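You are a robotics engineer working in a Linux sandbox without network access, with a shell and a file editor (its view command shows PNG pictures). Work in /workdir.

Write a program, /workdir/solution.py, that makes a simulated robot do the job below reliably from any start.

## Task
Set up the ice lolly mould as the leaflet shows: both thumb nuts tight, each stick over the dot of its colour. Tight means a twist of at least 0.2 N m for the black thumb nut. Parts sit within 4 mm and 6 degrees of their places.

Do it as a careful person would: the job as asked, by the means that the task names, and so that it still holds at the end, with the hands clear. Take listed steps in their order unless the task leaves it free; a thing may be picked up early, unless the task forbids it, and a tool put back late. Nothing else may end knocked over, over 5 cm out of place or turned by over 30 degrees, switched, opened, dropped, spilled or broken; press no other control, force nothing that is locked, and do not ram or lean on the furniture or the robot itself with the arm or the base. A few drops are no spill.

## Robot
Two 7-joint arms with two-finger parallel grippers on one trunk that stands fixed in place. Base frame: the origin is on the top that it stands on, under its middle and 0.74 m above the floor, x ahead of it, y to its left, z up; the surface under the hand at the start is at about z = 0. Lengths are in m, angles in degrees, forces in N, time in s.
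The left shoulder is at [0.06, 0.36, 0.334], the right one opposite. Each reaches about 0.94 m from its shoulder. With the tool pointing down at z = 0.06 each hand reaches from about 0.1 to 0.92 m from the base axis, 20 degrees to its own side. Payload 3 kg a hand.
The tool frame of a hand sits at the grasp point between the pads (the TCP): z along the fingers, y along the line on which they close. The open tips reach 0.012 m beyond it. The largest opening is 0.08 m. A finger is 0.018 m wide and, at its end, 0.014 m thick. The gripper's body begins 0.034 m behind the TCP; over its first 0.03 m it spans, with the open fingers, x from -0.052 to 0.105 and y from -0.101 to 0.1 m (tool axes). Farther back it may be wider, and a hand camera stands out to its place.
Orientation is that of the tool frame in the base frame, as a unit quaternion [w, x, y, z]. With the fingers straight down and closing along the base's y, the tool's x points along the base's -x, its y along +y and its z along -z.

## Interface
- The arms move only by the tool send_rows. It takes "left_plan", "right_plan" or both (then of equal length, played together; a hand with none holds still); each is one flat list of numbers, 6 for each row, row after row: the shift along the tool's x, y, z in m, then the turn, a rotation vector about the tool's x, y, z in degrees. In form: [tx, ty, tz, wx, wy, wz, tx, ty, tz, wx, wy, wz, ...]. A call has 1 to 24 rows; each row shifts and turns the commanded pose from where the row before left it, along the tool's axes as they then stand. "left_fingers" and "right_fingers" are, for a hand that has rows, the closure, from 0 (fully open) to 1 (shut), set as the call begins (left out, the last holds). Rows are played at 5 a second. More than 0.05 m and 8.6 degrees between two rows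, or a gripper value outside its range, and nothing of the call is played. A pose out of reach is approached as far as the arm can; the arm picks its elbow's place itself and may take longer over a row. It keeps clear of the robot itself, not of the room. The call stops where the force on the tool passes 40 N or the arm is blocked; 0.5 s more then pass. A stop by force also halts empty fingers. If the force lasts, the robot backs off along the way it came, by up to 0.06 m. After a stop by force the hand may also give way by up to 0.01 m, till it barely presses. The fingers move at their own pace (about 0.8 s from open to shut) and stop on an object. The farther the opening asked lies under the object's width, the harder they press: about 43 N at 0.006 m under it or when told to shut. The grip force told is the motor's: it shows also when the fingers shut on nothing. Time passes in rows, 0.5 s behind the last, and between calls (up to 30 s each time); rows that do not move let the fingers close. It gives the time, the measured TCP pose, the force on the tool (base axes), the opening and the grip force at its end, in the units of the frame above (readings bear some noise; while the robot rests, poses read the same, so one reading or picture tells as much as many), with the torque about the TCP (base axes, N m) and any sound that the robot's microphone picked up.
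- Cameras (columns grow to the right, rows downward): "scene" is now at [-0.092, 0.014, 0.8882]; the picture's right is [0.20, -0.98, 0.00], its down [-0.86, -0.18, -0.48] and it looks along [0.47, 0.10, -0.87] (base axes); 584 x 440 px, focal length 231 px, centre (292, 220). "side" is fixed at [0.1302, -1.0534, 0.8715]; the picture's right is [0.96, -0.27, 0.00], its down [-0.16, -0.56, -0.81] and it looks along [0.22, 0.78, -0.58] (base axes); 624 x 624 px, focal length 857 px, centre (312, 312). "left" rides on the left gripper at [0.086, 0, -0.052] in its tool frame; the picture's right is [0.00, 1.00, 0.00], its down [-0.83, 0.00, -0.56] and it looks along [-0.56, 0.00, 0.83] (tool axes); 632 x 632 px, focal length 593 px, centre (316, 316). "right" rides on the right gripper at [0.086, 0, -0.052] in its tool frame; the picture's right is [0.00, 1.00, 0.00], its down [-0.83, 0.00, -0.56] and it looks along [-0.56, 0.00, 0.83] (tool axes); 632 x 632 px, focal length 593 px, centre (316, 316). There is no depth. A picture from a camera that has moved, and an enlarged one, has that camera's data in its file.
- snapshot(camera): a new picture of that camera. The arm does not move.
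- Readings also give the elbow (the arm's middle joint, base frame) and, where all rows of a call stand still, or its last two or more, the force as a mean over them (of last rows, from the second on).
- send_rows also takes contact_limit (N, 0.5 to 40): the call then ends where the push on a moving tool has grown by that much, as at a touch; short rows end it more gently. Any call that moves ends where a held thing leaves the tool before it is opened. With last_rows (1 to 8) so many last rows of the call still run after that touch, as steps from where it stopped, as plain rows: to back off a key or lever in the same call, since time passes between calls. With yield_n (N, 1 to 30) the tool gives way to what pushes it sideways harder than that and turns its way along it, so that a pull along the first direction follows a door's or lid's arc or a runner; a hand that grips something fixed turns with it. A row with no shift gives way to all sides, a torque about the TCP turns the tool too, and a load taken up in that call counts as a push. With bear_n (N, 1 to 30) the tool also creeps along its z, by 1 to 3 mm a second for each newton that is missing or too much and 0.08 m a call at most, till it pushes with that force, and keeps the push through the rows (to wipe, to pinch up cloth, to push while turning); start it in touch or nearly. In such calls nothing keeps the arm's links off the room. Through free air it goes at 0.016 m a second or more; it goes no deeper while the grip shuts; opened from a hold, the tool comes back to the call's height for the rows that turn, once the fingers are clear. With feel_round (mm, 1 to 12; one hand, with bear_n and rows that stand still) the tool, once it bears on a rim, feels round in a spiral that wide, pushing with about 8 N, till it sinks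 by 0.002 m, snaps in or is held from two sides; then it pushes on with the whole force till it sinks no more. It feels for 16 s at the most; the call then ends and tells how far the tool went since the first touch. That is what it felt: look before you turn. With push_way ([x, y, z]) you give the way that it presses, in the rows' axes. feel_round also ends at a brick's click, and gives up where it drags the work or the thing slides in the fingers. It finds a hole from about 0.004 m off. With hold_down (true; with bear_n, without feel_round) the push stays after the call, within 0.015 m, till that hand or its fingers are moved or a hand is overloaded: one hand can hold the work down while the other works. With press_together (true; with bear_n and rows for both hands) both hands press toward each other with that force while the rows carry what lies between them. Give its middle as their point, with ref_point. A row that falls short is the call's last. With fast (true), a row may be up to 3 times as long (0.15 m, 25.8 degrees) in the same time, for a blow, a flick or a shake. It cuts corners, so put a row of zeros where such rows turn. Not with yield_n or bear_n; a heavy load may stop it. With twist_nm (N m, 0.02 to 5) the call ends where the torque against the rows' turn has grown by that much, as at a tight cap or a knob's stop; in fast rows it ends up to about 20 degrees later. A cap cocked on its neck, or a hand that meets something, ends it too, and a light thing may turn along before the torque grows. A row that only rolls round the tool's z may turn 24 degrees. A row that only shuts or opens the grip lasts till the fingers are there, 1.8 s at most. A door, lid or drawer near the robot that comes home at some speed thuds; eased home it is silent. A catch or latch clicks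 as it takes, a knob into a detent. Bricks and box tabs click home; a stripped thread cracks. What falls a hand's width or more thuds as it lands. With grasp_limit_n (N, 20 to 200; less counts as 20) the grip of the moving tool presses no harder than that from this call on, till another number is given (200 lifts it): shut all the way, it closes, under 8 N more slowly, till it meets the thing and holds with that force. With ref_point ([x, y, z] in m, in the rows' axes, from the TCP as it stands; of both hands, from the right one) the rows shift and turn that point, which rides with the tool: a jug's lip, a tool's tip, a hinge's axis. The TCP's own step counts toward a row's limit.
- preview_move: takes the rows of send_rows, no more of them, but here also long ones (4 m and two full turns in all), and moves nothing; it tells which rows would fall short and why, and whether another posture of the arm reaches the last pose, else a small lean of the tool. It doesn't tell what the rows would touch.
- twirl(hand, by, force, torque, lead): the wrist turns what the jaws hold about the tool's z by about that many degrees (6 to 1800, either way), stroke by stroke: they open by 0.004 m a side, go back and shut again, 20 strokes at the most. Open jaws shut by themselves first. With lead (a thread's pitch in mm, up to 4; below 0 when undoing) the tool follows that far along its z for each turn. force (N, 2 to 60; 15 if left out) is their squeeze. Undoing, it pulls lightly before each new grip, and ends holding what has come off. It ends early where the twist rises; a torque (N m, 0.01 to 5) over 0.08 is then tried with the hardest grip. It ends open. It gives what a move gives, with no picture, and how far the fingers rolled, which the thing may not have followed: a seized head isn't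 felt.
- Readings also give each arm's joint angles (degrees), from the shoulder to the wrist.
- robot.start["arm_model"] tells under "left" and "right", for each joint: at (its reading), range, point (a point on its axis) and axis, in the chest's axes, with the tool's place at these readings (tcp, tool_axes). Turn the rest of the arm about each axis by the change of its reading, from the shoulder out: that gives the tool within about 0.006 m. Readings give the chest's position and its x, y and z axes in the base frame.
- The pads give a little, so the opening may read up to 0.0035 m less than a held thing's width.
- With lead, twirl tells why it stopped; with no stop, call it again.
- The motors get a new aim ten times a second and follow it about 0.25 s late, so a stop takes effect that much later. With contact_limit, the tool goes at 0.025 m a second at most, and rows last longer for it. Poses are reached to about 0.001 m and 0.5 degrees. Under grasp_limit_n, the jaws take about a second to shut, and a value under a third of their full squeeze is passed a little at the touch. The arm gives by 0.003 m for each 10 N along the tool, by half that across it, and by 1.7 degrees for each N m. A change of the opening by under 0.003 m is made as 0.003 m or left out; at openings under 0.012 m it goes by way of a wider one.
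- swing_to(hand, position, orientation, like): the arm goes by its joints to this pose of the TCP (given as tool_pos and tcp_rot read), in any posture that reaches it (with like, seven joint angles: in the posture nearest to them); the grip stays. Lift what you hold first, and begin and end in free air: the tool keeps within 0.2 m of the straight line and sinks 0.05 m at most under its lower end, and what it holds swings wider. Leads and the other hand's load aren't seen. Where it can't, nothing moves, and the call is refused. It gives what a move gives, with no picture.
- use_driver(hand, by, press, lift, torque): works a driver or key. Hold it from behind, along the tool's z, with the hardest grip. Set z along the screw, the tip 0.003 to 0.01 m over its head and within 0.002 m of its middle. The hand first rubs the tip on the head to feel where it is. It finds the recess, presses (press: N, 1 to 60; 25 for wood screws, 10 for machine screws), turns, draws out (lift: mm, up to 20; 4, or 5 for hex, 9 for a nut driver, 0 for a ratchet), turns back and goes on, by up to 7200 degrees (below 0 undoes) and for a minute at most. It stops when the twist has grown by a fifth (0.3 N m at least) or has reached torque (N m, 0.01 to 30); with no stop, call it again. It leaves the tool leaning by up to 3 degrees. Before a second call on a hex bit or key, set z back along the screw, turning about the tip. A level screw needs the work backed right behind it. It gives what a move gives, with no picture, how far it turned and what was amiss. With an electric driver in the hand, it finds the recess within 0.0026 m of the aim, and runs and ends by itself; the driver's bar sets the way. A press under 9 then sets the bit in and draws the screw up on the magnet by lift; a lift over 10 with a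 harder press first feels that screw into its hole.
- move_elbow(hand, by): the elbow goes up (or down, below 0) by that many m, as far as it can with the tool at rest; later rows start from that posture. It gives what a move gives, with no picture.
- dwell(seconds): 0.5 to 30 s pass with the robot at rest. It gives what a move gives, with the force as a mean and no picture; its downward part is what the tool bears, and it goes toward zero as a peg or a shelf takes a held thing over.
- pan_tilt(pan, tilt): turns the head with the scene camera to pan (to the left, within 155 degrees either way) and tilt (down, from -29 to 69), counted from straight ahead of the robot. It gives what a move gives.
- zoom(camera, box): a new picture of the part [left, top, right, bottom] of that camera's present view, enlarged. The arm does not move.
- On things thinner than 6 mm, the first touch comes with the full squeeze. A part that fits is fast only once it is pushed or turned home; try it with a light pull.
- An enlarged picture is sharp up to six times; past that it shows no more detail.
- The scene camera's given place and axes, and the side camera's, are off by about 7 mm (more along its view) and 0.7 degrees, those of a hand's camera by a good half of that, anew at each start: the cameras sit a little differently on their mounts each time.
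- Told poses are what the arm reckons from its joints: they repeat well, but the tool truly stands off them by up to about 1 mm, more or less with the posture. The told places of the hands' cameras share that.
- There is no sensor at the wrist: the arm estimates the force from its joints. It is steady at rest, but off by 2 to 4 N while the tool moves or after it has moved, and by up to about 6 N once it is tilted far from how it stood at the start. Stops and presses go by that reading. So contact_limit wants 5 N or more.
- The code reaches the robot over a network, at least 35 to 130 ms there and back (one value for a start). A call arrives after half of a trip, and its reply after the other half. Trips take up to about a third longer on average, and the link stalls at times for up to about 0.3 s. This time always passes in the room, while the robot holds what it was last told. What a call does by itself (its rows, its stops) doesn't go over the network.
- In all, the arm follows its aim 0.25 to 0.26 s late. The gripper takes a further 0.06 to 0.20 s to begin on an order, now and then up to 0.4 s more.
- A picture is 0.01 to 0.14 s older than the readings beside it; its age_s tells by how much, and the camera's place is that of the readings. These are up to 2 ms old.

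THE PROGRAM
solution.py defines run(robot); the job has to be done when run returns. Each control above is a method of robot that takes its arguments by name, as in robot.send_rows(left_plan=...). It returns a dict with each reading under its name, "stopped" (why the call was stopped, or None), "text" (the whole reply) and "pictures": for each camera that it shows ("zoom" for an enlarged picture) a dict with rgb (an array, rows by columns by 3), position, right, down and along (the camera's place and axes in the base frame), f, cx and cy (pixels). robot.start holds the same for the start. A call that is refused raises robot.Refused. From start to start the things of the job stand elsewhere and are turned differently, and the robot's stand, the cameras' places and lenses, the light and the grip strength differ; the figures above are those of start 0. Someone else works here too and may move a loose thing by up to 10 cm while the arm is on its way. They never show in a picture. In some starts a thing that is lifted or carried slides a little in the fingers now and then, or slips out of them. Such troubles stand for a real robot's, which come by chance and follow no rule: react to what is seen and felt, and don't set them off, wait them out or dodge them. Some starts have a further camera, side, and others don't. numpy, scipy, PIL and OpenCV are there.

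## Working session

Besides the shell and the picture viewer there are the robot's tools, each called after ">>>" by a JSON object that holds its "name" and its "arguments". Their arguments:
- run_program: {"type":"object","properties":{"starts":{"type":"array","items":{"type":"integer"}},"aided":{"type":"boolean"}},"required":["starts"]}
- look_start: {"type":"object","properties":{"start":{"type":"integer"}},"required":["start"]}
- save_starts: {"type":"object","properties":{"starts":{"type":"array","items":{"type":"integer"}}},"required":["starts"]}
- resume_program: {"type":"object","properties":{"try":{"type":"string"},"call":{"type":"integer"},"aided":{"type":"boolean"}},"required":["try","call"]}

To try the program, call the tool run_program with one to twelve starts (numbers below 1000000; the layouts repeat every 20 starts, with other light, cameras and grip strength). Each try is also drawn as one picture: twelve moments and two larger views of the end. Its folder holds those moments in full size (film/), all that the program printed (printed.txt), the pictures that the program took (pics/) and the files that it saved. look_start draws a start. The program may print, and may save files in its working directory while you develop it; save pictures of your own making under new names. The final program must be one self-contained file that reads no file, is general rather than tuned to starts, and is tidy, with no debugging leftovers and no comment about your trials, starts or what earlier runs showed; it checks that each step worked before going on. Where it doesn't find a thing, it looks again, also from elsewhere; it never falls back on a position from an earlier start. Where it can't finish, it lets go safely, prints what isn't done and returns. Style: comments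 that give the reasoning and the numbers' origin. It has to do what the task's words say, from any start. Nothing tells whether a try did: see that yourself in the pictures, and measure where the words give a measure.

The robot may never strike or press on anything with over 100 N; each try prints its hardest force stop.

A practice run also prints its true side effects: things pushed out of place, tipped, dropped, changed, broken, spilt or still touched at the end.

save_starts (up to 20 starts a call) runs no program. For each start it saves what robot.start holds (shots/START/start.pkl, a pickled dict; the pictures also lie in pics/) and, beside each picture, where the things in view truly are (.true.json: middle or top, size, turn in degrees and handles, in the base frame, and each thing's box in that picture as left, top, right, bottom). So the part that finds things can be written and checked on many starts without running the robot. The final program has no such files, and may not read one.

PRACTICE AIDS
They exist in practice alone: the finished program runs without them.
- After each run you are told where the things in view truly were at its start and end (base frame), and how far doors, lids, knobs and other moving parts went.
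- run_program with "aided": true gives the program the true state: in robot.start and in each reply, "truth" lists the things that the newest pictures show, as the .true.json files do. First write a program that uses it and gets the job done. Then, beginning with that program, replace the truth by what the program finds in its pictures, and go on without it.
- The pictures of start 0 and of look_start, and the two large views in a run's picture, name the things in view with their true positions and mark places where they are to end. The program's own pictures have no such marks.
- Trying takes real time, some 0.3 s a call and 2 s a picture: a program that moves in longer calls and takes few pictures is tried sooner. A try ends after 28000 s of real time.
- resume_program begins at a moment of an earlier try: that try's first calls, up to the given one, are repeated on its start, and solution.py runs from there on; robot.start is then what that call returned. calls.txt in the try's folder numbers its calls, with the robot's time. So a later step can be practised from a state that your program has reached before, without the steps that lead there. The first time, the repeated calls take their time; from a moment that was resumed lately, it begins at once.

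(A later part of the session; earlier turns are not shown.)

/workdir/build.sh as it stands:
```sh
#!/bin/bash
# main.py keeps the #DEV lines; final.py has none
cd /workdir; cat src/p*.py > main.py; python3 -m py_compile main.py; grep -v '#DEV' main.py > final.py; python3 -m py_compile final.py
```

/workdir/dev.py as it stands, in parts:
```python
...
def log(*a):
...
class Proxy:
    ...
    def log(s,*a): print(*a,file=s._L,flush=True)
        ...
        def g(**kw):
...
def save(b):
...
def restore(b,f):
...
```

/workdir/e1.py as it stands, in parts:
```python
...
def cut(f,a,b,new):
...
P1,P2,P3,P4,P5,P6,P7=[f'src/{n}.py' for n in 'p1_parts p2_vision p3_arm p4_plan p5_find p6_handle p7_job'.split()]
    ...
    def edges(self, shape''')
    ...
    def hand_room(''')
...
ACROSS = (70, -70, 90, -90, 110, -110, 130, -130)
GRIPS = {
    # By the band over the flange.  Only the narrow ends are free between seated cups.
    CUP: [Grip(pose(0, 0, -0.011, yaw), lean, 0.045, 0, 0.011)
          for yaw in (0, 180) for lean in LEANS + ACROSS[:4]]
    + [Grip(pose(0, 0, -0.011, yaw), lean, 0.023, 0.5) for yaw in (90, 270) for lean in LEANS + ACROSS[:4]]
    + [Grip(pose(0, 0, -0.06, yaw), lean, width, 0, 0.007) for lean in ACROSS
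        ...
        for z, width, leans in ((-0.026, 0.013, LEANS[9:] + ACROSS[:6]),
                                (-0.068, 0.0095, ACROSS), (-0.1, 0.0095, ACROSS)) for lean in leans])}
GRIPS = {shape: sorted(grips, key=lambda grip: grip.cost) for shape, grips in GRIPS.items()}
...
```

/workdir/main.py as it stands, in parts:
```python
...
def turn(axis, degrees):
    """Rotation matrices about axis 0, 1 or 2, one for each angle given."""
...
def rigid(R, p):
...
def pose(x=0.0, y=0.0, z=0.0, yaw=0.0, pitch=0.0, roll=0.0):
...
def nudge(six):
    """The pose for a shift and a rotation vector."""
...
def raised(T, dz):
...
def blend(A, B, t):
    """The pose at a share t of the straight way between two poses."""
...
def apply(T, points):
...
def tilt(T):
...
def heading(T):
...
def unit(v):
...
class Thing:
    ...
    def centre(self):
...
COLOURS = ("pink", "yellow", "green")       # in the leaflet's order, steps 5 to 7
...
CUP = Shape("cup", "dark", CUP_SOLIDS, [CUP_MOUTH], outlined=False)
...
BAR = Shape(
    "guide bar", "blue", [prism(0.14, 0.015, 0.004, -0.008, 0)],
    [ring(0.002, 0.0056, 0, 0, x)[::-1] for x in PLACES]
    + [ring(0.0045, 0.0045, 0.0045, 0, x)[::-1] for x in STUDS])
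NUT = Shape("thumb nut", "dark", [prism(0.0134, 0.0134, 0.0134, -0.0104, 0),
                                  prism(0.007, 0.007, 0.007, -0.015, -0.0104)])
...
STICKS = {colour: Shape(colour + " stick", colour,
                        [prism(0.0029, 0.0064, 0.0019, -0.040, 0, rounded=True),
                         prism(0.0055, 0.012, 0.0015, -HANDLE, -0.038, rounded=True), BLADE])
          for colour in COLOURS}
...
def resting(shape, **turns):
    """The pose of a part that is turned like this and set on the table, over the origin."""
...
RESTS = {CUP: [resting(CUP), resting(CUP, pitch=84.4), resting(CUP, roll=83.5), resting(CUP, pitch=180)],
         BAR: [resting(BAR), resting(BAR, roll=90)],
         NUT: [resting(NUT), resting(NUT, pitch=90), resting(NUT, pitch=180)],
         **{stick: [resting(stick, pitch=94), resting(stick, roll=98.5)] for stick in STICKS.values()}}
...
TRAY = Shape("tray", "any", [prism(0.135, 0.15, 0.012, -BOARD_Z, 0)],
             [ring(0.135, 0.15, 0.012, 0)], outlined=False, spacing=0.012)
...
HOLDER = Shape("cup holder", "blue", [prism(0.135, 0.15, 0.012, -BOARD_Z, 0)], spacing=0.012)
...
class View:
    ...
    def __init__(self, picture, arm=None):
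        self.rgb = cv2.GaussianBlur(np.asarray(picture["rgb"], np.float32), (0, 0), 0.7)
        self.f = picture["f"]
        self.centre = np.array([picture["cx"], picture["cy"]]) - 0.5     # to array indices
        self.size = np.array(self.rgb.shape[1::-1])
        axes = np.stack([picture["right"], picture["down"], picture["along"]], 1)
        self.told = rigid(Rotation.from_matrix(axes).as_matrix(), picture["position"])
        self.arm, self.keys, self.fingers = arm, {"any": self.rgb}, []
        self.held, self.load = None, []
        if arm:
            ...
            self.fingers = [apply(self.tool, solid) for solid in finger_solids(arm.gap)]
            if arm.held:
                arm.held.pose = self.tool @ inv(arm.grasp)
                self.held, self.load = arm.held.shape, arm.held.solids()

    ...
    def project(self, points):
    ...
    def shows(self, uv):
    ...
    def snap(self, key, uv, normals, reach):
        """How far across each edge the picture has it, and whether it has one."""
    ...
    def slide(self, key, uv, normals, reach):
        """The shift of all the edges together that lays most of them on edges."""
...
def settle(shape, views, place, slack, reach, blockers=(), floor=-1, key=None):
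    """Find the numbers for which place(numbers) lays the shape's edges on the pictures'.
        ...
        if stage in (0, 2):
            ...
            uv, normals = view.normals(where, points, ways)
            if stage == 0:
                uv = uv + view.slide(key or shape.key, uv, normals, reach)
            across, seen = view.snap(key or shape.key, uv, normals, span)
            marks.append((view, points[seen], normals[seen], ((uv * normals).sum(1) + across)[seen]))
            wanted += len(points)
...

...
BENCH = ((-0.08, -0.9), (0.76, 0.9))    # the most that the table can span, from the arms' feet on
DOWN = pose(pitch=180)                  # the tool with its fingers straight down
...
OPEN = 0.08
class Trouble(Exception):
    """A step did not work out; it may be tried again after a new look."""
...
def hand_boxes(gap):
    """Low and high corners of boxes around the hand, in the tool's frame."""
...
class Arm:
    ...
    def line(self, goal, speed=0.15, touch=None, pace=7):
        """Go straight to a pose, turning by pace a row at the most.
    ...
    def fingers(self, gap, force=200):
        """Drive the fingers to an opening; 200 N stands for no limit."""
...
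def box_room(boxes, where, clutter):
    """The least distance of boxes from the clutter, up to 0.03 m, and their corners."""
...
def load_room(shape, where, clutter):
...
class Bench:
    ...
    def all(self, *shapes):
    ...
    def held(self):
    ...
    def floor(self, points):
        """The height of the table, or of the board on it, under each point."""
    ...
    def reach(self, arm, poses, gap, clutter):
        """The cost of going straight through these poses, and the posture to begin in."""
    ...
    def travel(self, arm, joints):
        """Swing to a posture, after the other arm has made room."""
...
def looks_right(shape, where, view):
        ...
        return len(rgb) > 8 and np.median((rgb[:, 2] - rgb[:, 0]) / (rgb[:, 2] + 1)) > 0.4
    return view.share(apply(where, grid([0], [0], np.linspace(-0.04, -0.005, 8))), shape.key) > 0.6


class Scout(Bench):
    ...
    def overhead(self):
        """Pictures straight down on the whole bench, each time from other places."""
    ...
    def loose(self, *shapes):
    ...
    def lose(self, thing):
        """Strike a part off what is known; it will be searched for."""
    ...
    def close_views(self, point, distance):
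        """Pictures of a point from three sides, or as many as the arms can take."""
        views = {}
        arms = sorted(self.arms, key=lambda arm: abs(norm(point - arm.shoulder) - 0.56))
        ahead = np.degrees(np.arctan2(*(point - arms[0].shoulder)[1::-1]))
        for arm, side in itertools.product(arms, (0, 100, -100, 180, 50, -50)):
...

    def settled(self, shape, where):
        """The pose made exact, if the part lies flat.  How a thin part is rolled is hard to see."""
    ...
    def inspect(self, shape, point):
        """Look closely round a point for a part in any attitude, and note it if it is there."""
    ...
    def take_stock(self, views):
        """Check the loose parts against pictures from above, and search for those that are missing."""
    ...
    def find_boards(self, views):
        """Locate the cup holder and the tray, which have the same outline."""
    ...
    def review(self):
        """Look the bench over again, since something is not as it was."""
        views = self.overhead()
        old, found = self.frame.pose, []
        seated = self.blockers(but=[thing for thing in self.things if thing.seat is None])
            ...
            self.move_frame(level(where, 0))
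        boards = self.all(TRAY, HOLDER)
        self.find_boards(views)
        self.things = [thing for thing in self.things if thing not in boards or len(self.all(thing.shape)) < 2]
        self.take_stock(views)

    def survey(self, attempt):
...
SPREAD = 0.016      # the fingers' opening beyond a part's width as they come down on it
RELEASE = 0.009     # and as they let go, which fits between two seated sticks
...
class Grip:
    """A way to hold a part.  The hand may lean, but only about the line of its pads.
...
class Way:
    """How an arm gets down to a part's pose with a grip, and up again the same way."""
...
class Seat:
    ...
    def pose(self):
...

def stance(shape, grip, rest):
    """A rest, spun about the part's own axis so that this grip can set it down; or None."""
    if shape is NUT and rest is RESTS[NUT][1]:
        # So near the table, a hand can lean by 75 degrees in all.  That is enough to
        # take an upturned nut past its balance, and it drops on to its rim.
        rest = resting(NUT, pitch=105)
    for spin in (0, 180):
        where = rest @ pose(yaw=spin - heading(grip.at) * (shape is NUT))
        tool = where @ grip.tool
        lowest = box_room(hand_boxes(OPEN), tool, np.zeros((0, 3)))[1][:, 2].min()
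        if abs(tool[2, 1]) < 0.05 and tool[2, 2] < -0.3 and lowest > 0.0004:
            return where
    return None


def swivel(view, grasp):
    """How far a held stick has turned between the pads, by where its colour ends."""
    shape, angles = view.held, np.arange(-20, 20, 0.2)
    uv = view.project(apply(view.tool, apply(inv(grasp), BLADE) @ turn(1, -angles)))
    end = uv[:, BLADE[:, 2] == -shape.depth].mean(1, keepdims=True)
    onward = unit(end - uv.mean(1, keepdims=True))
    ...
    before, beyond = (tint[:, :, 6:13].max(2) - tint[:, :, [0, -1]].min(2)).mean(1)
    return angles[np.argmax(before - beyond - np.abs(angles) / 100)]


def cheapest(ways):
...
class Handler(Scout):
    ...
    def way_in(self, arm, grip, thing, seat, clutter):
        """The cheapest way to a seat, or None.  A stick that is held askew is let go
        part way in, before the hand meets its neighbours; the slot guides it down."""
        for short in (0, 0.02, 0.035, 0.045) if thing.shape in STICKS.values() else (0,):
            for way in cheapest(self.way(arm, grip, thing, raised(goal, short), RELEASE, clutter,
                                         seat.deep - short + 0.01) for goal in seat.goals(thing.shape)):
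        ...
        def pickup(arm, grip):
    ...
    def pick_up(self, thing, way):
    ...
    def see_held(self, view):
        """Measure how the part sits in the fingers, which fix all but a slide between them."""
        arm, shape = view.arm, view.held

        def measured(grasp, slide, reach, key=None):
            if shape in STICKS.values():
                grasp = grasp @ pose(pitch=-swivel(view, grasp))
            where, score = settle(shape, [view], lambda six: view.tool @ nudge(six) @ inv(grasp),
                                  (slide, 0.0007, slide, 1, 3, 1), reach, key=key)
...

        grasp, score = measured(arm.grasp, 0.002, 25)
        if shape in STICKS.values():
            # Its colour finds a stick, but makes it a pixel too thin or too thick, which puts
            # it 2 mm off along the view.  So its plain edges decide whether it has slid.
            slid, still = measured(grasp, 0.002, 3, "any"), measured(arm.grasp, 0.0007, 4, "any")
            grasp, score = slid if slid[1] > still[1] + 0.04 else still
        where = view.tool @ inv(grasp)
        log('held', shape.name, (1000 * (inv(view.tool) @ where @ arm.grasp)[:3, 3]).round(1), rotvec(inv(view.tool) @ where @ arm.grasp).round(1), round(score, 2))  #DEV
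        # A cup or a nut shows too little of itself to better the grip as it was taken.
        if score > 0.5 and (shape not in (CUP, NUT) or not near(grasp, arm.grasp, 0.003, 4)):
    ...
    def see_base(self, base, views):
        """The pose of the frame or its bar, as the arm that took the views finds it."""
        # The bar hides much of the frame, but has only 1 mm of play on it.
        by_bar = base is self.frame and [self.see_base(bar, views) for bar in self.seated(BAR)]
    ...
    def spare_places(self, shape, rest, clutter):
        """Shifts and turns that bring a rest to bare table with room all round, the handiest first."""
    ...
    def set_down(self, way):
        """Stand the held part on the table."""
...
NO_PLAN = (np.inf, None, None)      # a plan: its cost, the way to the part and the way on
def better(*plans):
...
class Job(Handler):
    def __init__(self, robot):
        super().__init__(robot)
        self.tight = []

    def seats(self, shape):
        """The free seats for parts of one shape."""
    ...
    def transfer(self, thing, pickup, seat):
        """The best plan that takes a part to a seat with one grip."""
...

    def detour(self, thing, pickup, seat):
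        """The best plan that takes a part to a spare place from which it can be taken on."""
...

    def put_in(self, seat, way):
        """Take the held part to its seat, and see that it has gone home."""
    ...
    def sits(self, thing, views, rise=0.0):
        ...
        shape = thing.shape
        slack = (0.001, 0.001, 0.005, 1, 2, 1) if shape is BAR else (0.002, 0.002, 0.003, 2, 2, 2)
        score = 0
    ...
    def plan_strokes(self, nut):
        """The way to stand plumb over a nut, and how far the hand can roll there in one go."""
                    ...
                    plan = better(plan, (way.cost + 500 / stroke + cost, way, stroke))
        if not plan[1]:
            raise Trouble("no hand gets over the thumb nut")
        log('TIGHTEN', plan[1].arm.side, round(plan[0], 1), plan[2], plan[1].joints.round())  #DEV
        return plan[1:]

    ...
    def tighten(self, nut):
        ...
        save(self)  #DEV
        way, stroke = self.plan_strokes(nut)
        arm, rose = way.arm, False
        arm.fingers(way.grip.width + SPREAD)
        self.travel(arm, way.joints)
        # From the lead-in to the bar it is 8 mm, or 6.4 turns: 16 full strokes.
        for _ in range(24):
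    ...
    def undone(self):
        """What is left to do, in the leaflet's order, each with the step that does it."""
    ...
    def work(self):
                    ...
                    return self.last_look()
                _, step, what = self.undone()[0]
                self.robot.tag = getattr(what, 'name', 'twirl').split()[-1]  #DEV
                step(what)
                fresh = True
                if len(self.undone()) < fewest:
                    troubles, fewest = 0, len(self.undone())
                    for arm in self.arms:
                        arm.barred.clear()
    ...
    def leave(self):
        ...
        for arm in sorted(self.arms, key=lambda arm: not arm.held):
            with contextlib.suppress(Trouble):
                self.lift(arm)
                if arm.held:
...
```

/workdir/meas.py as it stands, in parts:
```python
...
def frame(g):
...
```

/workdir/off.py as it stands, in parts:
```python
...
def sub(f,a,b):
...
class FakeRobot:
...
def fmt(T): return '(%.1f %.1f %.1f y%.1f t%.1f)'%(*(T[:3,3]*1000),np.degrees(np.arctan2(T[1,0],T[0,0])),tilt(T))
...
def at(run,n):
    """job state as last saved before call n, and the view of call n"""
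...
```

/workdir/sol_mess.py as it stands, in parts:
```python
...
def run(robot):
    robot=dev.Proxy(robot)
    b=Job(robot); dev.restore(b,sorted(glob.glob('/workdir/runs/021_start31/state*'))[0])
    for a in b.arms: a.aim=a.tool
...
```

View /workdir/v/a.png

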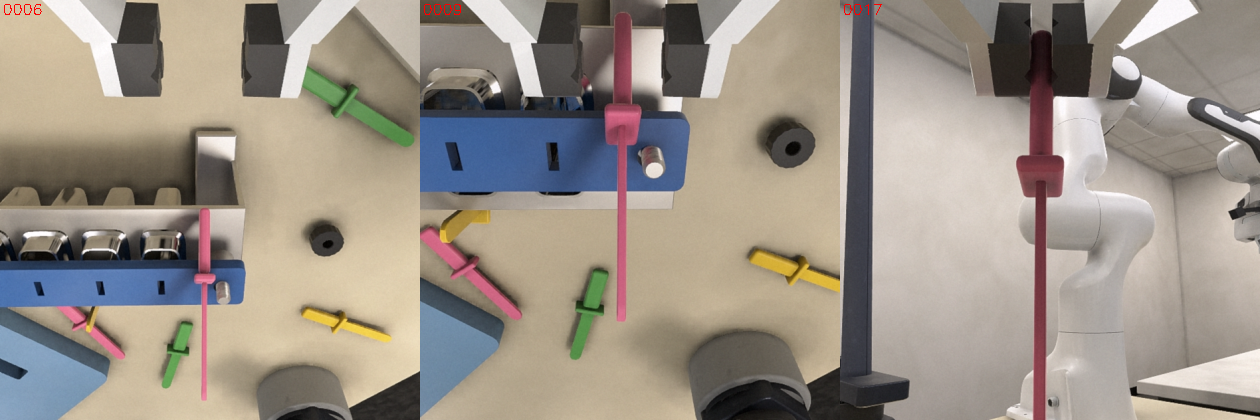

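```bash
cd /workdir && export OMP_NUM_THREADS=1 && cat > e2.py <<'EOF'
from e1 import *
sub(P6,'''        for short in (0, 0.02, 0.035, 0.045) if thing.shape in STICKS.values() else (0,):
''','''        # The camera must have the seat in view, and the tip of a stick held by its edges.
        if not -45 <= grip.lean <= (45 if 0.009 < grip.width < 0.014 else 60):
            return None
        for short in (0, 0.02, 0.035, 0.045) if thing.shape in STICKS.values() else (0,):
''')
sub(P6,'''    return angles[np.argmax(before - beyond - np.abs(angles) / 100)]
''','''    return angles[np.argmax((before - beyond).clip(0.3) - np.abs(angles) / 100)]    # 0, if it is hidden
''')
sub(P6,'''        # The bar hides much of the frame, but''','''        if not any(view.shows(view.project(apply(base.pose, base.shape.skin))).mean() > 0.15 for view in views):
            return base.pose
        # The bar hides much of the frame, but''')
EOF
python3 e2.py && ./build.sh && python3 t3.py
```

```text
pink stick (298.4 51.1 2.8 y167.0 t94.0) ups [('r', -90, 0.0095, 7), ('l', -90, 0.0095, 8), ('r', 110, 0.013, 9), ('r', 110, 0.0095, 9), ('r', -110, 0.013, 9), ('r', -110, 0.0095, 9)]
   seat 2 detour 26.6 ('left', -90, 0.0095, '(0.0 0.0 -68.0 y0.0 t0.0)', 0.0, '(540.0 460.9 2.8 y-90.0 t94.0)') 3
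   seat 5 detour 23.1 ('left', -90, 0.0095, '(0.0 0.0 -68.0 y0.0 t0.0)', 0.0, '(540.0 460.9 2.8 y-90.0 t94.0)') 6
pink stick (295.1 -149.8 80.2 y43.3 t137.4) ups [('r', -70, 0.006, 5), ('l', -90, 0.006, 7), ('l', 90, 0.006, 7), ('r', -90, 0.006, 7), ('r', 90, 0.006, 7), ('l', 110, 0.006, 7)]
   seat 2 detour 35.0 ('left', 130, 0.0095, '(0.0 0.0 -100.0 y180.0 t0.0)', 0.0, '(540.0 460.9 2.8 y-90.0 t94.0)') 4
   seat 5 detour 31.4 ('left', 130, 0.0095, '(0.0 0.0 -100.0 y180.0 t0.0)', 0.0, '(540.0 460.9 2.8 y-90.0 t94.0)') 7
yellow stick (105.2 -92.6 2.8 y-158.1 t94.0) ups []
   seat 0 detour inf None 1
   seat 4 detour inf None 3
yellow stick (279.7 -10.1 3.1 y-144.3 t160.0) ups [('r', -130, 0.006, 9), ('l', -130, 0.006, 14)]
   seat 0 detour inf None 1
   seat 4 detour inf None 4
green stick (289.5 -236.1 2.8 y-165.4 t94.0) ups [('l', 90, 0.0095, 7), ('l', 90, 0.0095, 8), ('l', -90, 0.0095, 10), ('l', 110, 0.0095, 14)]
   seat 1 detour 27.9 ('left', 90, 0.0095, '(0.0 0.0 -100.0 y180.0 t0.0)', 0.0, '(540.0 370.9 2.8 y-90.0 t94.0)') 4
   seat 3 detour 26.5 ('left', 90, 0.0095, '(0.0 0.0 -100.0 y180.0 t0.0)', 0.0, '(540.0 370.9 2.8 y-90.0 t94.0)') 7
green stick (179.8 -4.2 2.8 y117.3 t94.0) ups [('l', -70, 0.013, 11), ('r', -70, 0.013, 14)]
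   seat 1 detour 29.9 ('left', -70, 0.013, '(0.0 0.0 -26.0 y0.0 t0.0)', 0.0, '(540.0 370.9 2.8 y-90.0 t94.0)') 3
   seat 3 detour 28.6 ('left', -70, 0.013, '(0.0 0.0 -26.0 y0.0 t0.0)', 0.0, '(540.0 370.9 2.8 y-90.0 t94.0)') 6
```

>>> {"name": "resume_program", "arguments": {"try": "019_start31", "call": 973, "aided": true}}

```text
start 31: the program ran to its end; ended at 1999 s after 241 calls; force stops 0; side effects: none; picture: runs/023_start31/film.png
truly, at the start (base frame, m): lolly mould frame middle [0.262, -0.105, 0.056], turned -149.0 degrees; lolly mould cup middle [0.094, 0.103, 0.041], turned 73.0 degrees; lolly stick middle [0.345, -0.382, 0.055], turned -85.0 degrees; lolly mould cup middle [0.146, 0.222, 0.041], turned -40.0 degrees; lolly stick middle [0.419, -0.315, 0.055], turned -85.0 degrees; lolly mould cup middle [0.377, 0.065, 0.041], turned 177.0 degrees; lolly stick middle [0.35, -0.441, 0.055], turned -85.0 degrees; lolly mould cup middle [0.548, 0.319, 0.041], turned 20.0 degrees; lolly stick middle [0.425, -0.375, 0.055], turned -85.0 degrees; lolly mould cup middle [0.237, 0.44, 0.041], turned -58.0 degrees; lolly stick middle [0.43, -0.435, 0.055], turned -85.0 degrees; lolly mould cup middle [0.382, 0.423, 0.041], turned 158.0 degrees; lolly stick middle [0.34, -0.322, 0.055], turned -85.0 degrees; stick guide bar middle [0.335, -0.506, 0.034], turned 5.0 degrees; black thumb nut middle [0.236, -0.344, 0.028], turned -85.0 degrees; black thumb nut middle [0.243, -0.423, 0.028], turned -85.0 degrees
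truly, at the end (base frame, m): lolly mould frame middle [0.352, -0.041, 0.056], turned -137.0 degrees; lolly mould cup middle [0.391, -0.004, 0.05], turned -137.0 degrees; lolly stick middle [0.285, -0.117, 0.117], turned 6.0 degrees; lolly mould cup middle [0.365, -0.029, 0.05], turned 42.0 degrees; lolly stick middle [0.288, -0.025, 0.05], turned 37.0 degrees; lolly mould cup middle [0.418, 0.02, 0.05], turned -137.0 degrees; lolly stick middle [0.157, 0.041, 0.006], turned 118.0 degrees; lolly mould cup middle [0.286, -0.101, 0.05], turned -137.0 degrees; lolly stick middle [0.418, 0.021, 0.09], turned -137.0 degrees; lolly mould cup middle [0.312, -0.077, 0.05], turned 43.0 degrees; lolly stick middle [0.241, -0.249, 0.006], turned 14.0 degrees; lolly mould cup middle [0.338, -0.053, 0.05], turned 43.0 degrees; lolly stick middle [0.058, -0.111, 0.006], turned -158.0 degrees; stick guide bar middle [0.352, -0.04, 0.095], turned 43.0 degrees; black thumb nut middle [0.166, -0.164, 0.008], turned -101.0 degrees; black thumb nut middle [0.444, 0.044, 0.107], turned -170.0 degrees
Trouble: the pink stick slipped out of the fingers.
Trouble: the pink stick is not where it was.
Trouble: the pink stick is not where it was.
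Trouble: the pink stick is not where it was.
Trouble: the pink stick is not where it was.
b.work(); b.leave(); print([u[0] for u in b.undone()])
    ~~~~~~^^
  File "/workdir/main.py", line 2096, in work
    self.review()
    ~~~~~~~~~~~^^
  File "solution.py", line 16, in review
    if n[0]>5: raise RuntimeError('enough')
               ^^^^^^^^^^^^^^^^^^^^^^^^^^^^
RuntimeError: enough
```

```bash
cd /workdir; export OMP_NUM_THREADS=1; awk '/^  #/{n=$1;next} !/^(STOCK|miss|   both)/{print n,$0}' runs/023_start31/log.txt | cut -c1-190
```

```text
 DETOUR pink stick left 7.5 7.0 -90 (0.0 0.0 -68.0 y0.0 t0.0) (298.4 51.1 2.8 y167.0 t94.0) (540.0 460.9 2.8 y-90.0 t94.0)
#4 see pink stick (298.4 51.1 2.8 y167.0 t94.0) (298.3 50.6 2.6 y166.9 t94.0) 1.0 True
#7 see pink stick (298.3 50.6 2.8 y166.9 t94.0) (298.6 50.4 3.2 y167.0 t94.0) 0.95 True
#14 held pink stick [ 0.7 -0.8 -0.4] [0.3 3.1 0.1] 1.0
#17 held pink stick [ 0.  -0.2 -0.1] [-0.1  0.1  0.4] 1.0
#30 INSPECT pink stick [540. 410.  20.] 3 (538.6 462.1 3.4 y-52.8 t93.9) 0.99
#30 PLAN pink stick left 4.2 4.3 -45 0 5 (0.0 0.0 -26.0 y0.0 t0.0) (538.4 462.1 2.8 y-89.1 t94.0)
#35 see pink stick (538.4 462.1 2.8 y-89.1 t94.0) (539.5 461.6 2.4 y-89.5 t94.0) 1.0 True
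#38 see pink stick (539.5 461.6 2.8 y-89.5 t94.0) (539.5 463.0 2.9 y-89.5 t94.0) 0.99 True
#46 held pink stick [ 0.2 -0.7 -0.7] [-0.2  0.1  0.6] 0.96
#46 base guide bar (351.7 -41.1 99.0 y42.7 t0.0) (351.9 -39.4 99.7 y42.9 t0.0) 1.0
#49 base guide bar (351.9 -39.4 99.0 y42.9 t0.0) (351.7 -39.6 99.5 y42.9 t0.1) 0.99
#52 base guide bar (351.7 -39.6 99.0 y42.9 t0.0) (351.4 -39.4 99.4 y42.9 t0.0) 0.98
#55 base guide bar (351.4 -39.4 99.0 y42.9 t0.0) (351.7 -39.5 99.5 y42.9 t0.0) 0.98
#58 base guide bar (351.7 -39.5 99.0 y42.9 t0.0) (351.7 -39.5 99.6 y42.9 t0.0) 0.99
#59 entry (0, 0) 7.8
#60 lowered (0.3 -0.3 0.2 y0.1 t0.3)
#65 base guide bar (351.7 -39.5 99.0 y42.9 t0.0) (351.9 -39.3 99.5 y42.9 t0.1) 0.97
#65 sits pink stick (-3.6 0.1 -1.5 y0.5 t1.1) 3.9 0.94
#65 DETOUR pink stick left 13.0 9.9 130 (0.0 0.0 -100.0 y180.0 t0.0) (295.1 -149.8 80.2 y43.3 t137.4) (540.0 460.9 2.8 y-90.0 t94.0)
#70 see pink stick (295.1 -149.8 80.2 y43.3 t137.4) (296.6 -148.4 79.9 y45.4 t137.4) 1.0 False
#73 see pink stick (296.6 -148.4 79.9 y45.4 t137.4) (294.3 -150.8 80.4 y42.5 t137.2) 0.82 False
#76 TROUBLE the pink stick slipped out of the fingers
#99 review frame (351.9 -39.3 0.0 y42.9 t0.0) (351.8 -40.8 -0.4 y42.7 t0.0) 0.9457364341085271
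#111 INSPECT pink stick [ 274. -120.   20.] 3 (288.9 -151.1 80.3 y6.4 t137.0) 0.8
#111 DETOUR pink stick left 13.9 10.0 130 (0.0 0.0 -68.0 y180.0 t0.0) (288.9 -151.1 80.3 y6.4 t137.0) (540.0 460.9 2.8 y-90.0 t94.0)
#116 see pink stick (288.9 -151.1 80.3 y6.4 t137.0) (287.7 -151.6 80.5 y5.7 t137.0) 0.91 True
#119 see pink stick (287.7 -151.6 80.5 y5.7 t137.0) (288.7 -151.4 80.3 y6.9 t137.0) 0.74 False
#119 TROUBLE the pink stick is not where it was
#140 review frame (351.8 -40.8 0.0 y42.7 t0.0) (351.8 -40.9 -0.9 y42.7 t0.0) 0.9799196787148594
#152 INSPECT pink stick [280. -90.  20.] 3 (288.9 -151.3 80.9 y4.8 t136.7) 0.74
#152 DETOUR pink stick left 13.8 10.0 130 (0.0 0.0 -68.0 y180.0 t0.0) (288.9 -151.3 80.9 y4.8 t136.7) (540.0 460.9 2.8 y-90.0 t94.0)
#156 see pink stick (288.9 -151.3 80.9 y4.8 t136.7) (287.3 -151.5 80.6 y3.9 t136.8) 0.91 False
#159 see pink stick (287.3 -151.5 80.6 y3.9 t136.8) (289.7 -151.3 80.5 y7.3 t136.9) 0.71 False
#159 TROUBLE the pink stick is not where it was
#180 review frame (351.8 -40.9 0.0 y42.7 t0.0) (351.7 -40.7 -0.8 y42.7 t0.0) 0.967479674796748
#192 INSPECT pink stick [ 287. -114.   20.] 3 (288.9 -151.1 80.7 y6.1 t137.0) 0.65
#192 DETOUR pink stick left 13.8 10.0 130 (0.0 0.0 -68.0 y180.0 t0.0) (288.9 -151.1 80.7 y6.1 t137.0) (540.0 460.9 2.8 y-90.0 t94.0)
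#197 see pink stick (288.9 -151.1 80.7 y6.1 t137.0) (287.5 -151.4 80.6 y5.7 t137.0) 0.9 True
#200 see pink stick (287.5 -151.4 80.6 y5.7 t137.0) (288.8 -151.4 80.4 y6.9 t137.0) 0.75 False
#200 TROUBLE the pink stick is not where it was
#221 review frame (351.7 -40.7 0.0 y42.7 t0.0) (351.6 -41.0 -0.7 y42.7 t0.0) 0.953125
#233 INSPECT pink stick [ 274. -121.   20.] 3 (288.9 -151.0 80.7 y7.3 t137.0) 0.75
#233 DETOUR pink stick left 13.4 9.9 130 (0.0 0.0 -68.0 y180.0 t0.0) (288.9 -151.0 80.7 y7.3 t137.0) (540.0 370.9 2.8 y-90.0 t94.0)
#238 see pink stick (288.9 -151.0 80.7 y7.3 t137.0) (287.8 -151.1 80.4 y6.5 t136.9) 0.91 True
#241 see pink stick (287.8 -151.1 80.4 y6.5 t136.9) (289.1 -151.2 80.4 y7.9 t137.0) 0.75 False
#241 TROUBLE the pink stick is not where it was
#241 CRASH Traceback (most recent call last):
#241   File "solution.py", line 20, in run
#241     b.work(); b.leave(); print([u[0] for u in b.undone()])
#241     ~~~~~~^^
#241   File "/workdir/main.py", line 2096, in work
#241     self.review()
#241     ~~~~~~~~~~~^^
#241   File "solution.py", line 16, in review
#241     if n[0]>5: raise RuntimeError('enough')
#241                ^^^^^^^^^^^^^^^^^^^^^^^^^^^^
#241 RuntimeError: enough
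#241 
```

```bash
cd /workdir && export OMP_NUM_THREADS=1 && cp -r src src_023 && cat > e2.py <<'EOF'
from e1 import *
# plain edges have the last word for every stick fit
sub(P2,'''            if stage == 0:
                uv = uv + view.slide(key or shape.key, uv, normals, reach)
            across, seen = view.snap(key or shape.key, uv, normals, span)
''','''            # Its colour finds a stick, but makes it a pixel too thin or too thick, which
            # would put it 2 mm off along the view.  So its plain edges have the last word.
            channel = key or ("any" if shape.key in COLOURS and stage > 2 else shape.key)
            if stage == 0:
                uv = uv + view.slide(channel, uv, normals, reach)
            across, seen = view.snap(channel, uv, normals, span)
''')
cut(P6,'        grasp, score = measured(arm.grasp, 0.002, 25)','        where = view.tool @ inv(grasp)','''        grasp, score = measured(0.002, 25)
        if shape in STICKS.values() and (still := measured(0.0007, 4, "any"))[1] > score - 0.04:
            grasp, score = still        # nothing shows that it has slid
''')
sub(P6,'''        def measured(grasp, slide, reach, key=None):
            if shape in STICKS.values():
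                grasp = grasp @ pose(pitch=-swivel(view, grasp))
            where, score = settle(shape, [view], lambda six: view.tool @ nudge(six) @ inv(grasp),''','''        def measured(slide, reach, key=None):
            where, score = settle(shape, [view], lambda six: view.tool @ nudge(six) @ inv(guess),''')
sub(P6,'''        arm, shape = view.arm, view.held
''','''        arm, shape = view.arm, view.held
        guess = arm.grasp @ pose(pitch=-swivel(view, arm.grasp) if shape in STICKS.values() else 0)
''')
sub(P5,'np.linspace(-0.04, -0.005, 8))), shape.key) > 0.6','np.linspace(-0.085, -0.005, 16))), shape.key) > 0.35')
sub(P6,'(-0.1, 0.0095, ACROSS)','(-0.092, 0.0095, ACROSS)')
sub(P6,'if not -45 <= grip.lean','if not -50 <= grip.lean')
sub(P7,'(0.002, 0.002, 0.003, 2, 2, 2)','(0.001, 0.001, 0.003, 2, 2, 2)')

# a part in the hand stays over the table
sub(P5,'''        arms = sorted(self.arms, key=lambda arm: abs(norm(point - arm.shoulder) - 0.56))
''','''        arms = ([arm for arm in self.arms if arm.held]      # a part is not taken off the table
                or sorted(self.arms, key=lambda arm: abs(norm(point - arm.shoulder) - 0.56)))
''')
sub(P5,'''        views = self.overhead()
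        old, found''','''        views = self.close_views(self.frame.centre, 0.42) if self.held() else self.overhead()
        old, found''')
sub(P5,'''        boards = self.all(TRAY, HOLDER)
        self.find_boards(views)
        self.things = [thing for thing in self.things if thing not in boards or len(self.all(thing.shape)) < 2]
        self.take_stock(views)
''','''        if not self.held():
            boards = self.all(TRAY, HOLDER)
            self.find_boards(views)
            self.things = [thing for thing in self.things if thing not in boards or len(self.all(thing.shape)) < 2]
            self.take_stock(views)
''')

cut(P6,'def stance(','def swivel','''def stance(shape, grip, rest):
    """A rest, spun about the part's own axis so that this grip can set it down; or None.
    Without a rest: the part as it hangs from an upright hand, to fall as it will."""
    if rest is None:
        where = rigid((DOWN @ inv(grip.tool))[:3, :3], 0) @ pose(*-shape.middle)
        return raised(where, -min(apply(where, shape.corners)[:, 2].min(), (where @ grip.tool)[2, 3] - 0.014))
    if shape is NUT and rest is RESTS[NUT][1]:
        # So near the table, a hand can lean by 75 degrees in all.  That is enough to
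        # take an upturned nut past its balance, and it drops on to its rim.
        rest = resting(NUT, pitch=105)
    for spin in (0, 180):
        where = rest @ pose(yaw=spin - heading(grip.at) * (shape is NUT))
        tool = where @ grip.tool
        lowest = box_room(hand_boxes(OPEN), tool, np.zeros((0, 3)))[1][:, 2].min()
        if abs(tool[2, 1]) < 0.05 and tool[2, 2] < -0.3 and lowest > 0.0004:
            return where
    return None


''')
open(P6,'a').write('''    def openings(self, thing, clutter):
        """Level shifts that take a part to where a hand has more room, the best first."""
        bottom = apply(thing.pose, thing.shape.corners)[:, 2].min()
        beside = np.asfortranarray(clutter[clutter[:, 2] > bottom + 0.006])
        tall = clutter[clutter[:, 2] > bottom + 0.035, :2]      # higher than the palm can be
        feet = np.array([(0, 0), *(arm.shoulder[:2] for arm in self.arms)])
        found = []
        for yaw in range(0, 360, 15):
            for length in np.arange(0.02, 0.15, 0.02):
                shift = turn(2, yaw) @ (length, 0, 0)
                x, y, _ = place = thing.centre + shift
                edge = min(x - BENCH[0][0], self.wall - x, y - self.ends[0], self.ends[1] - y)
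                from_feet = norm(feet - place[:2], axis=1).min()
                if (edge < 0.04 + length / 2 or from_feet < 0.08 + length / 2
                        or not load_room(thing.shape, pose(*shift) @ thing.pose, beside)):
                    break
                # The palm reaches 0.1 m to each side, and an arm wants 0.3 m from its foot.
                merit = min(0.13, norm(tall - place[:2], axis=1).min()) + min(0.3, from_feet) / 2
                found += [(merit - abs(length - 0.06) / 10, shift)] * int(length > 0.03)
        return [shift for _, shift in sorted(found, key=lambda entry: -entry[0])]

    def sweep(self, thing):
        """Push a part out into the open with the shut fingers.  False if there is no way to."""
        clutter, everything = self.clutter(but=[thing]), self.clutter()
        points = apply(thing.pose, thing.shape.skin)
        foot = points[points[:, 2] < points[:, 2].min() + 0.02]
        middle = np.r_[foot.mean(0)[:2], max(points[:, 2].min(), self.floor(foot).min()) + 0.002]
        for shift in self.openings(thing, clutter)[:60:2]:
            axes = pose(*middle, np.degrees(np.arctan2(shift[1], shift[0])))
            ahead, aside, _ = apply(inv(axes), foot).T
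            behind = axes @ pose(ahead[np.abs(aside) < 0.022].min(initial=0) - 0.023)
            for lean, yaw in itertools.product((0, 25, -25, 45, -45), range(0, 360, 30)):
                start = behind @ Grip(pose(yaw=yaw), lean, 0).tool
                end = pose(*shift + 0.008 * unit(shift)) @ start
                down, up = ([raised(tool, z) for z in (0, 0.04, 0.08, 0.12)] for tool in (start, end))
                if any(self.hand_room(tool, 0, everything) < 0.001 for tool in down):
                    continue
                for arm in self.arms:
                    joints = self.reach(arm, [*down[::-1], blend(start, end, 0.33), blend(start, end, 0.67), *up],
                                        0, clutter)[1]
                    if joints is not None:
                        log('PUSH', thing.shape.name, arm.side, lean, yaw, (1000 * shift).round(), fmt(start))  #DEV
                        arm.fingers(0.002)
                        self.travel(arm, joints)
                        self.lose(thing)
                        arm.barred.append(start)        # if it does no good, another push may
                        arm.line(down[1])
                        arm.line(start, 0.02, touch=8)
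                        arm.line(pose(*(end - start)[:3, 3]) @ arm.aim, 0.025, touch=8)
                        thing.pose = pose(*(arm.aim - start)[:2, 3]) @ thing.pose
                        arm.line(raised(arm.aim, 0.12), 0.1)
                        self.robot.tag = 'inspect'  #DEV
                        self.inspect(thing.shape, thing.centre)
                        return True
        return False

''')

cut(P7,'    def detour(','    def put_in','''    def detour(self, thing, pickup, seat=None):
        """The best plan that takes a part to a spare place; if a seat is given, to one from
        which it can be taken on to that."""
        shape, clutter = thing.shape, self.clutter(but=[thing])
        holds = list(itertools.product(self.arms, GRIPS[shape]))
        ups = cheapest(pickup(*hold) for hold in holds)
        holds = [(arm, grip) for arm, grip in holds if ups and seat and (shape is not NUT or heading(grip.at) == 0)]
        onward = cheapest(self.way_in(*hold, thing, seat, clutter) for hold in holds)
        if onward and shape is CUP:     # one that lies is stood up first
            onward += cheapest(Way(10 + grip.cost, arm, grip) for arm, grip in holds
                               if stance(shape, grip, RESTS[shape][0]) is not None)

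        def best_at(place, options, spread):
            pairs = [(way, self.way(way.arm, way.grip, thing, place @ where, spread, clutter))
                     for way, where in options]
            return better(NO_PLAN, *((a.cost + b.cost, a, b) for a, b in pairs if b))

        for rest in RESTS[shape] + [None] * (not seat):
            firsts, seconds = ([(way, where) for way in ways
                                if (where := stance(shape, way.grip, rest)) is not None][:4]
                               for ways in (ups, onward))
            places = self.spare_places(shape, firsts[0][1], clutter) if firsts and (seconds or not seat) else []
            best = NO_PLAN
            for count, place in enumerate(places):
                cost, up, down = best_at(place, firsts, RELEASE)
                if cost < best[0]:
                    best = better(best, (cost + (best_at(place, seconds, SPREAD)[0] if seat else 0), up, down))
                if count > 48 and best[1]:
                    break
            if best[1]:
                return best
        return NO_PLAN

    def put_aside(self, thing, pickup=None, seat=None):
        """Take a part to a spare place.  False if there is no way to."""
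        _, up, down = self.detour(thing, pickup or self.pickups(thing), seat)
        if up:
            log('DETOUR', thing.shape.name, up.arm.side, round(up.cost, 1), round(down.cost, 1), up.grip.lean, bool(seat), fmt(up.grip.at), fmt(thing.pose), fmt(down.where))  #DEV
            self.pick_up(thing, up)
            self.set_down(down)
        return bool(up)

    def make_room(self, things, seats=()):
        """Put aside the loose part that is most in the way of these parts and seats."""
        places = [thing.centre for thing in things] + [seat.pose[:3, 3] for seat in seats]
        # Fallen parts go first.  The hand reaches 0.12 m from its fingers.
        others = {other: cdist(places, apply(other.pose, other.shape.skin)).min() + 0.1 * (tilt(other.pose) < 10)
                  for other in self.loose() if other not in things and other.pose[2, 3] + other.centre[2] > 0.04}
        if not any(self.put_aside(other) for other in sorted(others, key=others.get) if others[other] < 0.22):
            raise Trouble(f"no hand gets at the {things[0].shape.name}")

    def advance(self, shape):
        """Seat one part of a shape, or else bring one to a better place."""
        save(self)  #DEV
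        things, seats = self.held() or self.loose(shape), self.seats(shape)
        if not things:
            raise Trouble(f"no loose {shape.name} was found")
        seats = seats if things[0].shape is shape else []
        pickups = [self.pickups(thing) for thing in things]
        plans = [[self.transfer(thing, pickup, seat) for seat in seats] for thing, pickup in zip(things, pickups)]
        # Pair all parts and seats, so that an easy move doesn't use up a part that a hard seat needs.
        costs = np.array([[min(plan[0], 30) for plan in row] for row in plans])
        for i, j in sorted(zip(*linear_sum_assignment(costs)), key=lambda pair: costs[pair]):
            _, up, down = plans[i][j]
            if up:
                log('PLAN', shape.name, up.arm.side, round(up.cost, 1), round(down.cost, 1), up.grip.lean, down.short, seats[j].index, fmt(up.grip.at), fmt(things[i].pose))  #DEV
                self.pick_up(things[i], up)
                self.put_in(seats[j], down)
                return
            if self.put_aside(things[i], pickups[i], seats[j]):
                return
        for thing in things:
            if thing in self.held():
                if self.put_aside(thing):
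                    return
            elif (tilt(thing.pose) > 10 or shape not in STICKS.values()) and self.sweep(thing):
                return
        self.make_room(things, seats)

''')
sub(P7,'''        if not plan[1]:
            raise Trouble("no hand gets over the thumb nut")
        log('TIGHTEN', plan[1].arm.side, round(plan[0], 1), plan[2], plan[1].joints.round())  #DEV
''','''        plan[1] and log('TIGHTEN', plan[1].arm.side, round(plan[0], 1), plan[2], plan[1].joints.round())  #DEV
''')
sub(P7,'''        way, stroke = self.plan_strokes(nut)
''','''        way, stroke = self.plan_strokes(nut)
        if not way:
            self.make_room([nut])
            return
''')
cut(P7,'''                if arm.held:
                    clutter = self.clutter()
                    rest =''','            with contextlib.suppress(Trouble):\n                if not arm.held','''                if arm.held:
                    self.put_aside(arm.held)
''')
sub(P7,'''        if not any(self.put_aside(other) for''','''        if self.held() or not any(self.put_aside(other) for''')
EOF
python3 e2.py && ./build.sh && cat > t3.py <<'EOF'
from off import *
run='runs/021_start31'
b=Job(FakeRobot(run)); dev.restore(b,sorted(glob.glob(run+'/state*'))[0]); dev._L=sys.stdout
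class Go(BaseException): pass
def stop(*a,**k): raise Go
for a in b.arms: a.fingers=stop
for th in b.loose(): th.pose=b.settled(th.shape,th.pose)
for th in b.loose():
    t=time.time()
    try: print(b.sweep(th))
    except Go: pass
    print('   ',th.centre,round(time.time()-t,1))
    if 'yellow' in th.shape.name:
        try: print(b.put_aside(th,None,b.seats(th.shape)[0]))
        except Go: pass
EOF
python3 t3.py; python3 t2.py
```

```text
PUSH thumb nut left 0 210 [-58.  16.   0.] (206.1 -175.1 14.0 y-165.0 t180.0)
    [ 0.166 -0.164  0.007] 0.3
PUSH pink stick left 25 180 [39. 10.  0.] (181.2 43.1 16.7 y15.0 t155.0)
    [0.249 0.062 0.006] 0.0
False
    [ 0.272 -0.124  0.118] 0.9
PUSH yellow stick left 45 90 [-30. -52.   0.] (89.8 -59.7 16.8 y150.0 t135.0)
    [ 0.058 -0.112  0.006] 0.9
False
False
    [ 0.288 -0.025  0.051] 1.2
False
PUSH green stick left 0 210 [100.   0.   0.] (166.7 -248.3 14.0 y30.0 t180.0)
    [ 0.24  -0.249  0.006] 0.2
PUSH green stick right 0 90 [  0. 120.   0.] (157.6 -30.3 14.0 y-0.0 t180.0)
    [0.156 0.041 0.006] 0.0
```

```bash
cd /workdir && export OMP_NUM_THREADS=1 && cat > e2.py <<'EOF'
from e1 import *
cut(P7,'    def make_room(','    def advance','''    def make_room(self, things, seats=()):
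        """Where no hand gets at parts or their seats, move them, or else what is in the way."""
        places = [thing.centre for thing in things] + [seat.pose[:3, 3] for seat in seats]
        # The hand reaches 0.12 m from its fingers, and clears what is under 0.03 m high.
        gaps = {other: cdist(places, points).min() for other in self.loose() if other not in things
                and (points := apply(other.pose, other.shape.skin))[:, 2].max() > 0.03}
        others = sorted((other for other in gaps if gaps[other] < 0.12), key=gaps.get)
        fallen = [other for other in others if tilt(other.pose) > 10]
        astray = [thing for thing in self.loose() if thing in things
                  and (tilt(thing.pose) > 10 or thing.shape not in STICKS.values())]
        remedies = [(self.put_aside, self.held() or fallen), (self.sweep, astray),
                    (self.put_aside, astray), (self.put_aside, others)]
        for i in sorted(range(1 if self.held() else len(remedies)), key=self.tried.count):
            self.tried.append(i)
            if any(map(*remedies[i])):
                return
        raise Trouble(f"no hand gets at the {things[0].shape.name}")

''')
sub(P7,'''        seats = seats if things[0].shape is shape else []
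''','')
cut(P7,'''        for thing in things:
            if thing in self.held():''','        self.make_room(things, seats)','')
sub(P7,'''        self.tight = []
''','''        self.tight = []
        self.tried = []         # the remedies used since the last step that worked
''')
sub(P7,'''                    troubles, fewest = 0, len(self.undone())
''','''                    troubles, fewest, self.tried = 0, len(self.undone()), []
''')
sub(P7,'''                _, step, what = self.undone()[0]
''','''                _, step, what = self.undone()[0]
                for thing in self.held():
                    if thing.shape is not what:     # it was taken up only to make room
                        step, what = self.put_aside, thing
''')
EOF
python3 e2.py && ./build.sh && cat > t1.py <<'EOF'
from off import *
run='runs/021_start31'
b=Job(FakeRobot(run)); dev.restore(b,sorted(glob.glob(run+'/state*'))[0]); dev._L=sys.stdout
for sh in (STICKS['yellow'],CUP,BAR,NUT):
  for r in RESTS[sh]:
    print(sh.name,round(tilt(r)),sorted({(g.width,round(g.at[2,3],3).item(),g.lean) for g in GRIPS[sh] if stance(sh,g,r) is not None and abs(g.lean)>25}))
th=b.loose(STICKS['yellow'])[1]
print(len(b.openings(th,b.clutter(but=[th]))))
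EOF
python3 t1.py
```

```text
yellow stick 94 [(0.0095, -0.092, -110), (0.0095, -0.092, -90), (0.0095, -0.092, -70), (0.0095, -0.092, 70), (0.0095, -0.092, 90), (0.0095, -0.092, 110), (0.0095, -0.092, 130), (0.0095, -0.068, -110), (0.0095, -0.068, -90), (0.0095, -0.068, -70), (0.0095, -0.068, 70), (0.0095, -0.068, 90), (0.0095, -0.068, 110), (0.0095, -0.068, 130), (0.013, -0.026, -110), (0.013, -0.026, -90), (0.013, -0.026, -70), (0.013, -0.026, -60), (0.013, -0.026, -50), (0.013, -0.026, -45), (0.013, -0.026, 70), (0.013, -0.026, 90), (0.013, -0.026, 110)]
yellow stick 98 [(0.006, -0.02, -110), (0.006, -0.02, -90), (0.006, -0.02, -70), (0.006, -0.02, -60), (0.006, -0.02, -50), (0.006, -0.02, 90), (0.006, -0.02, 110), (0.006, -0.02, 130)]
cup 0 [(0.023, -0.011, -60), (0.023, -0.011, -50), (0.023, -0.011, -45), (0.023, -0.011, -40), (0.023, -0.011, -30), (0.023, -0.011, 30), (0.023, -0.011, 40), (0.023, -0.011, 45), (0.023, -0.011, 50), (0.023, -0.011, 60), (0.023, -0.011, 70), (0.045, -0.011, -60), (0.045, -0.011, -50), (0.045, -0.011, -45), (0.045, -0.011, -40), (0.045, -0.011, -30), (0.045, -0.011, 30), (0.045, -0.011, 40), (0.045, -0.011, 45), (0.045, -0.011, 50), (0.045, -0.011, 60), (0.045, -0.011, 70)]
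cup 84 [(0.0415, -0.06, -110), (0.0415, -0.06, -90), (0.0415, -0.06, -70), (0.0415, -0.06, 70), (0.0415, -0.06, 90), (0.0415, -0.06, 110), (0.0415, -0.06, 130), (0.045, -0.011, -90), (0.045, -0.011, -70), (0.045, -0.011, -60), (0.045, -0.011, -50), (0.045, -0.011, -45), (0.045, -0.011, -40), (0.045, -0.011, -30), (0.045, -0.011, 60), (0.045, -0.011, 70), (0.045, -0.011, 90)]
cup 84 [(0.0205, -0.06, -110), (0.0205, -0.06, -90), (0.0205, -0.06, -70), (0.0205, -0.06, 70), (0.0205, -0.06, 90), (0.0205, -0.06, 110), (0.0205, -0.06, 130), (0.023, -0.011, -90), (0.023, -0.011, -70), (0.023, -0.011, -60), (0.023, -0.011, -50), (0.023, -0.011, -45), (0.023, -0.011, -40), (0.023, -0.011, -30), (0.023, -0.011, 60), (0.023, -0.011, 70), (0.023, -0.011, 90)]
cup 180 [(0.0205, -0.06, -130), (0.0205, -0.06, -110), (0.0415, -0.06, -130), (0.0415, -0.06, -110)]
guide bar 0 [(0.03, -0.007, 30), (0.03, -0.007, 45)]
guide bar 90 []
thumb nut 0 [(0.026, -0.013, 30), (0.026, -0.013, 40), (0.026, -0.011, 45), (0.026, -0.011, 50)]
thumb nut 90 []
thumb nut 180 []
31
```

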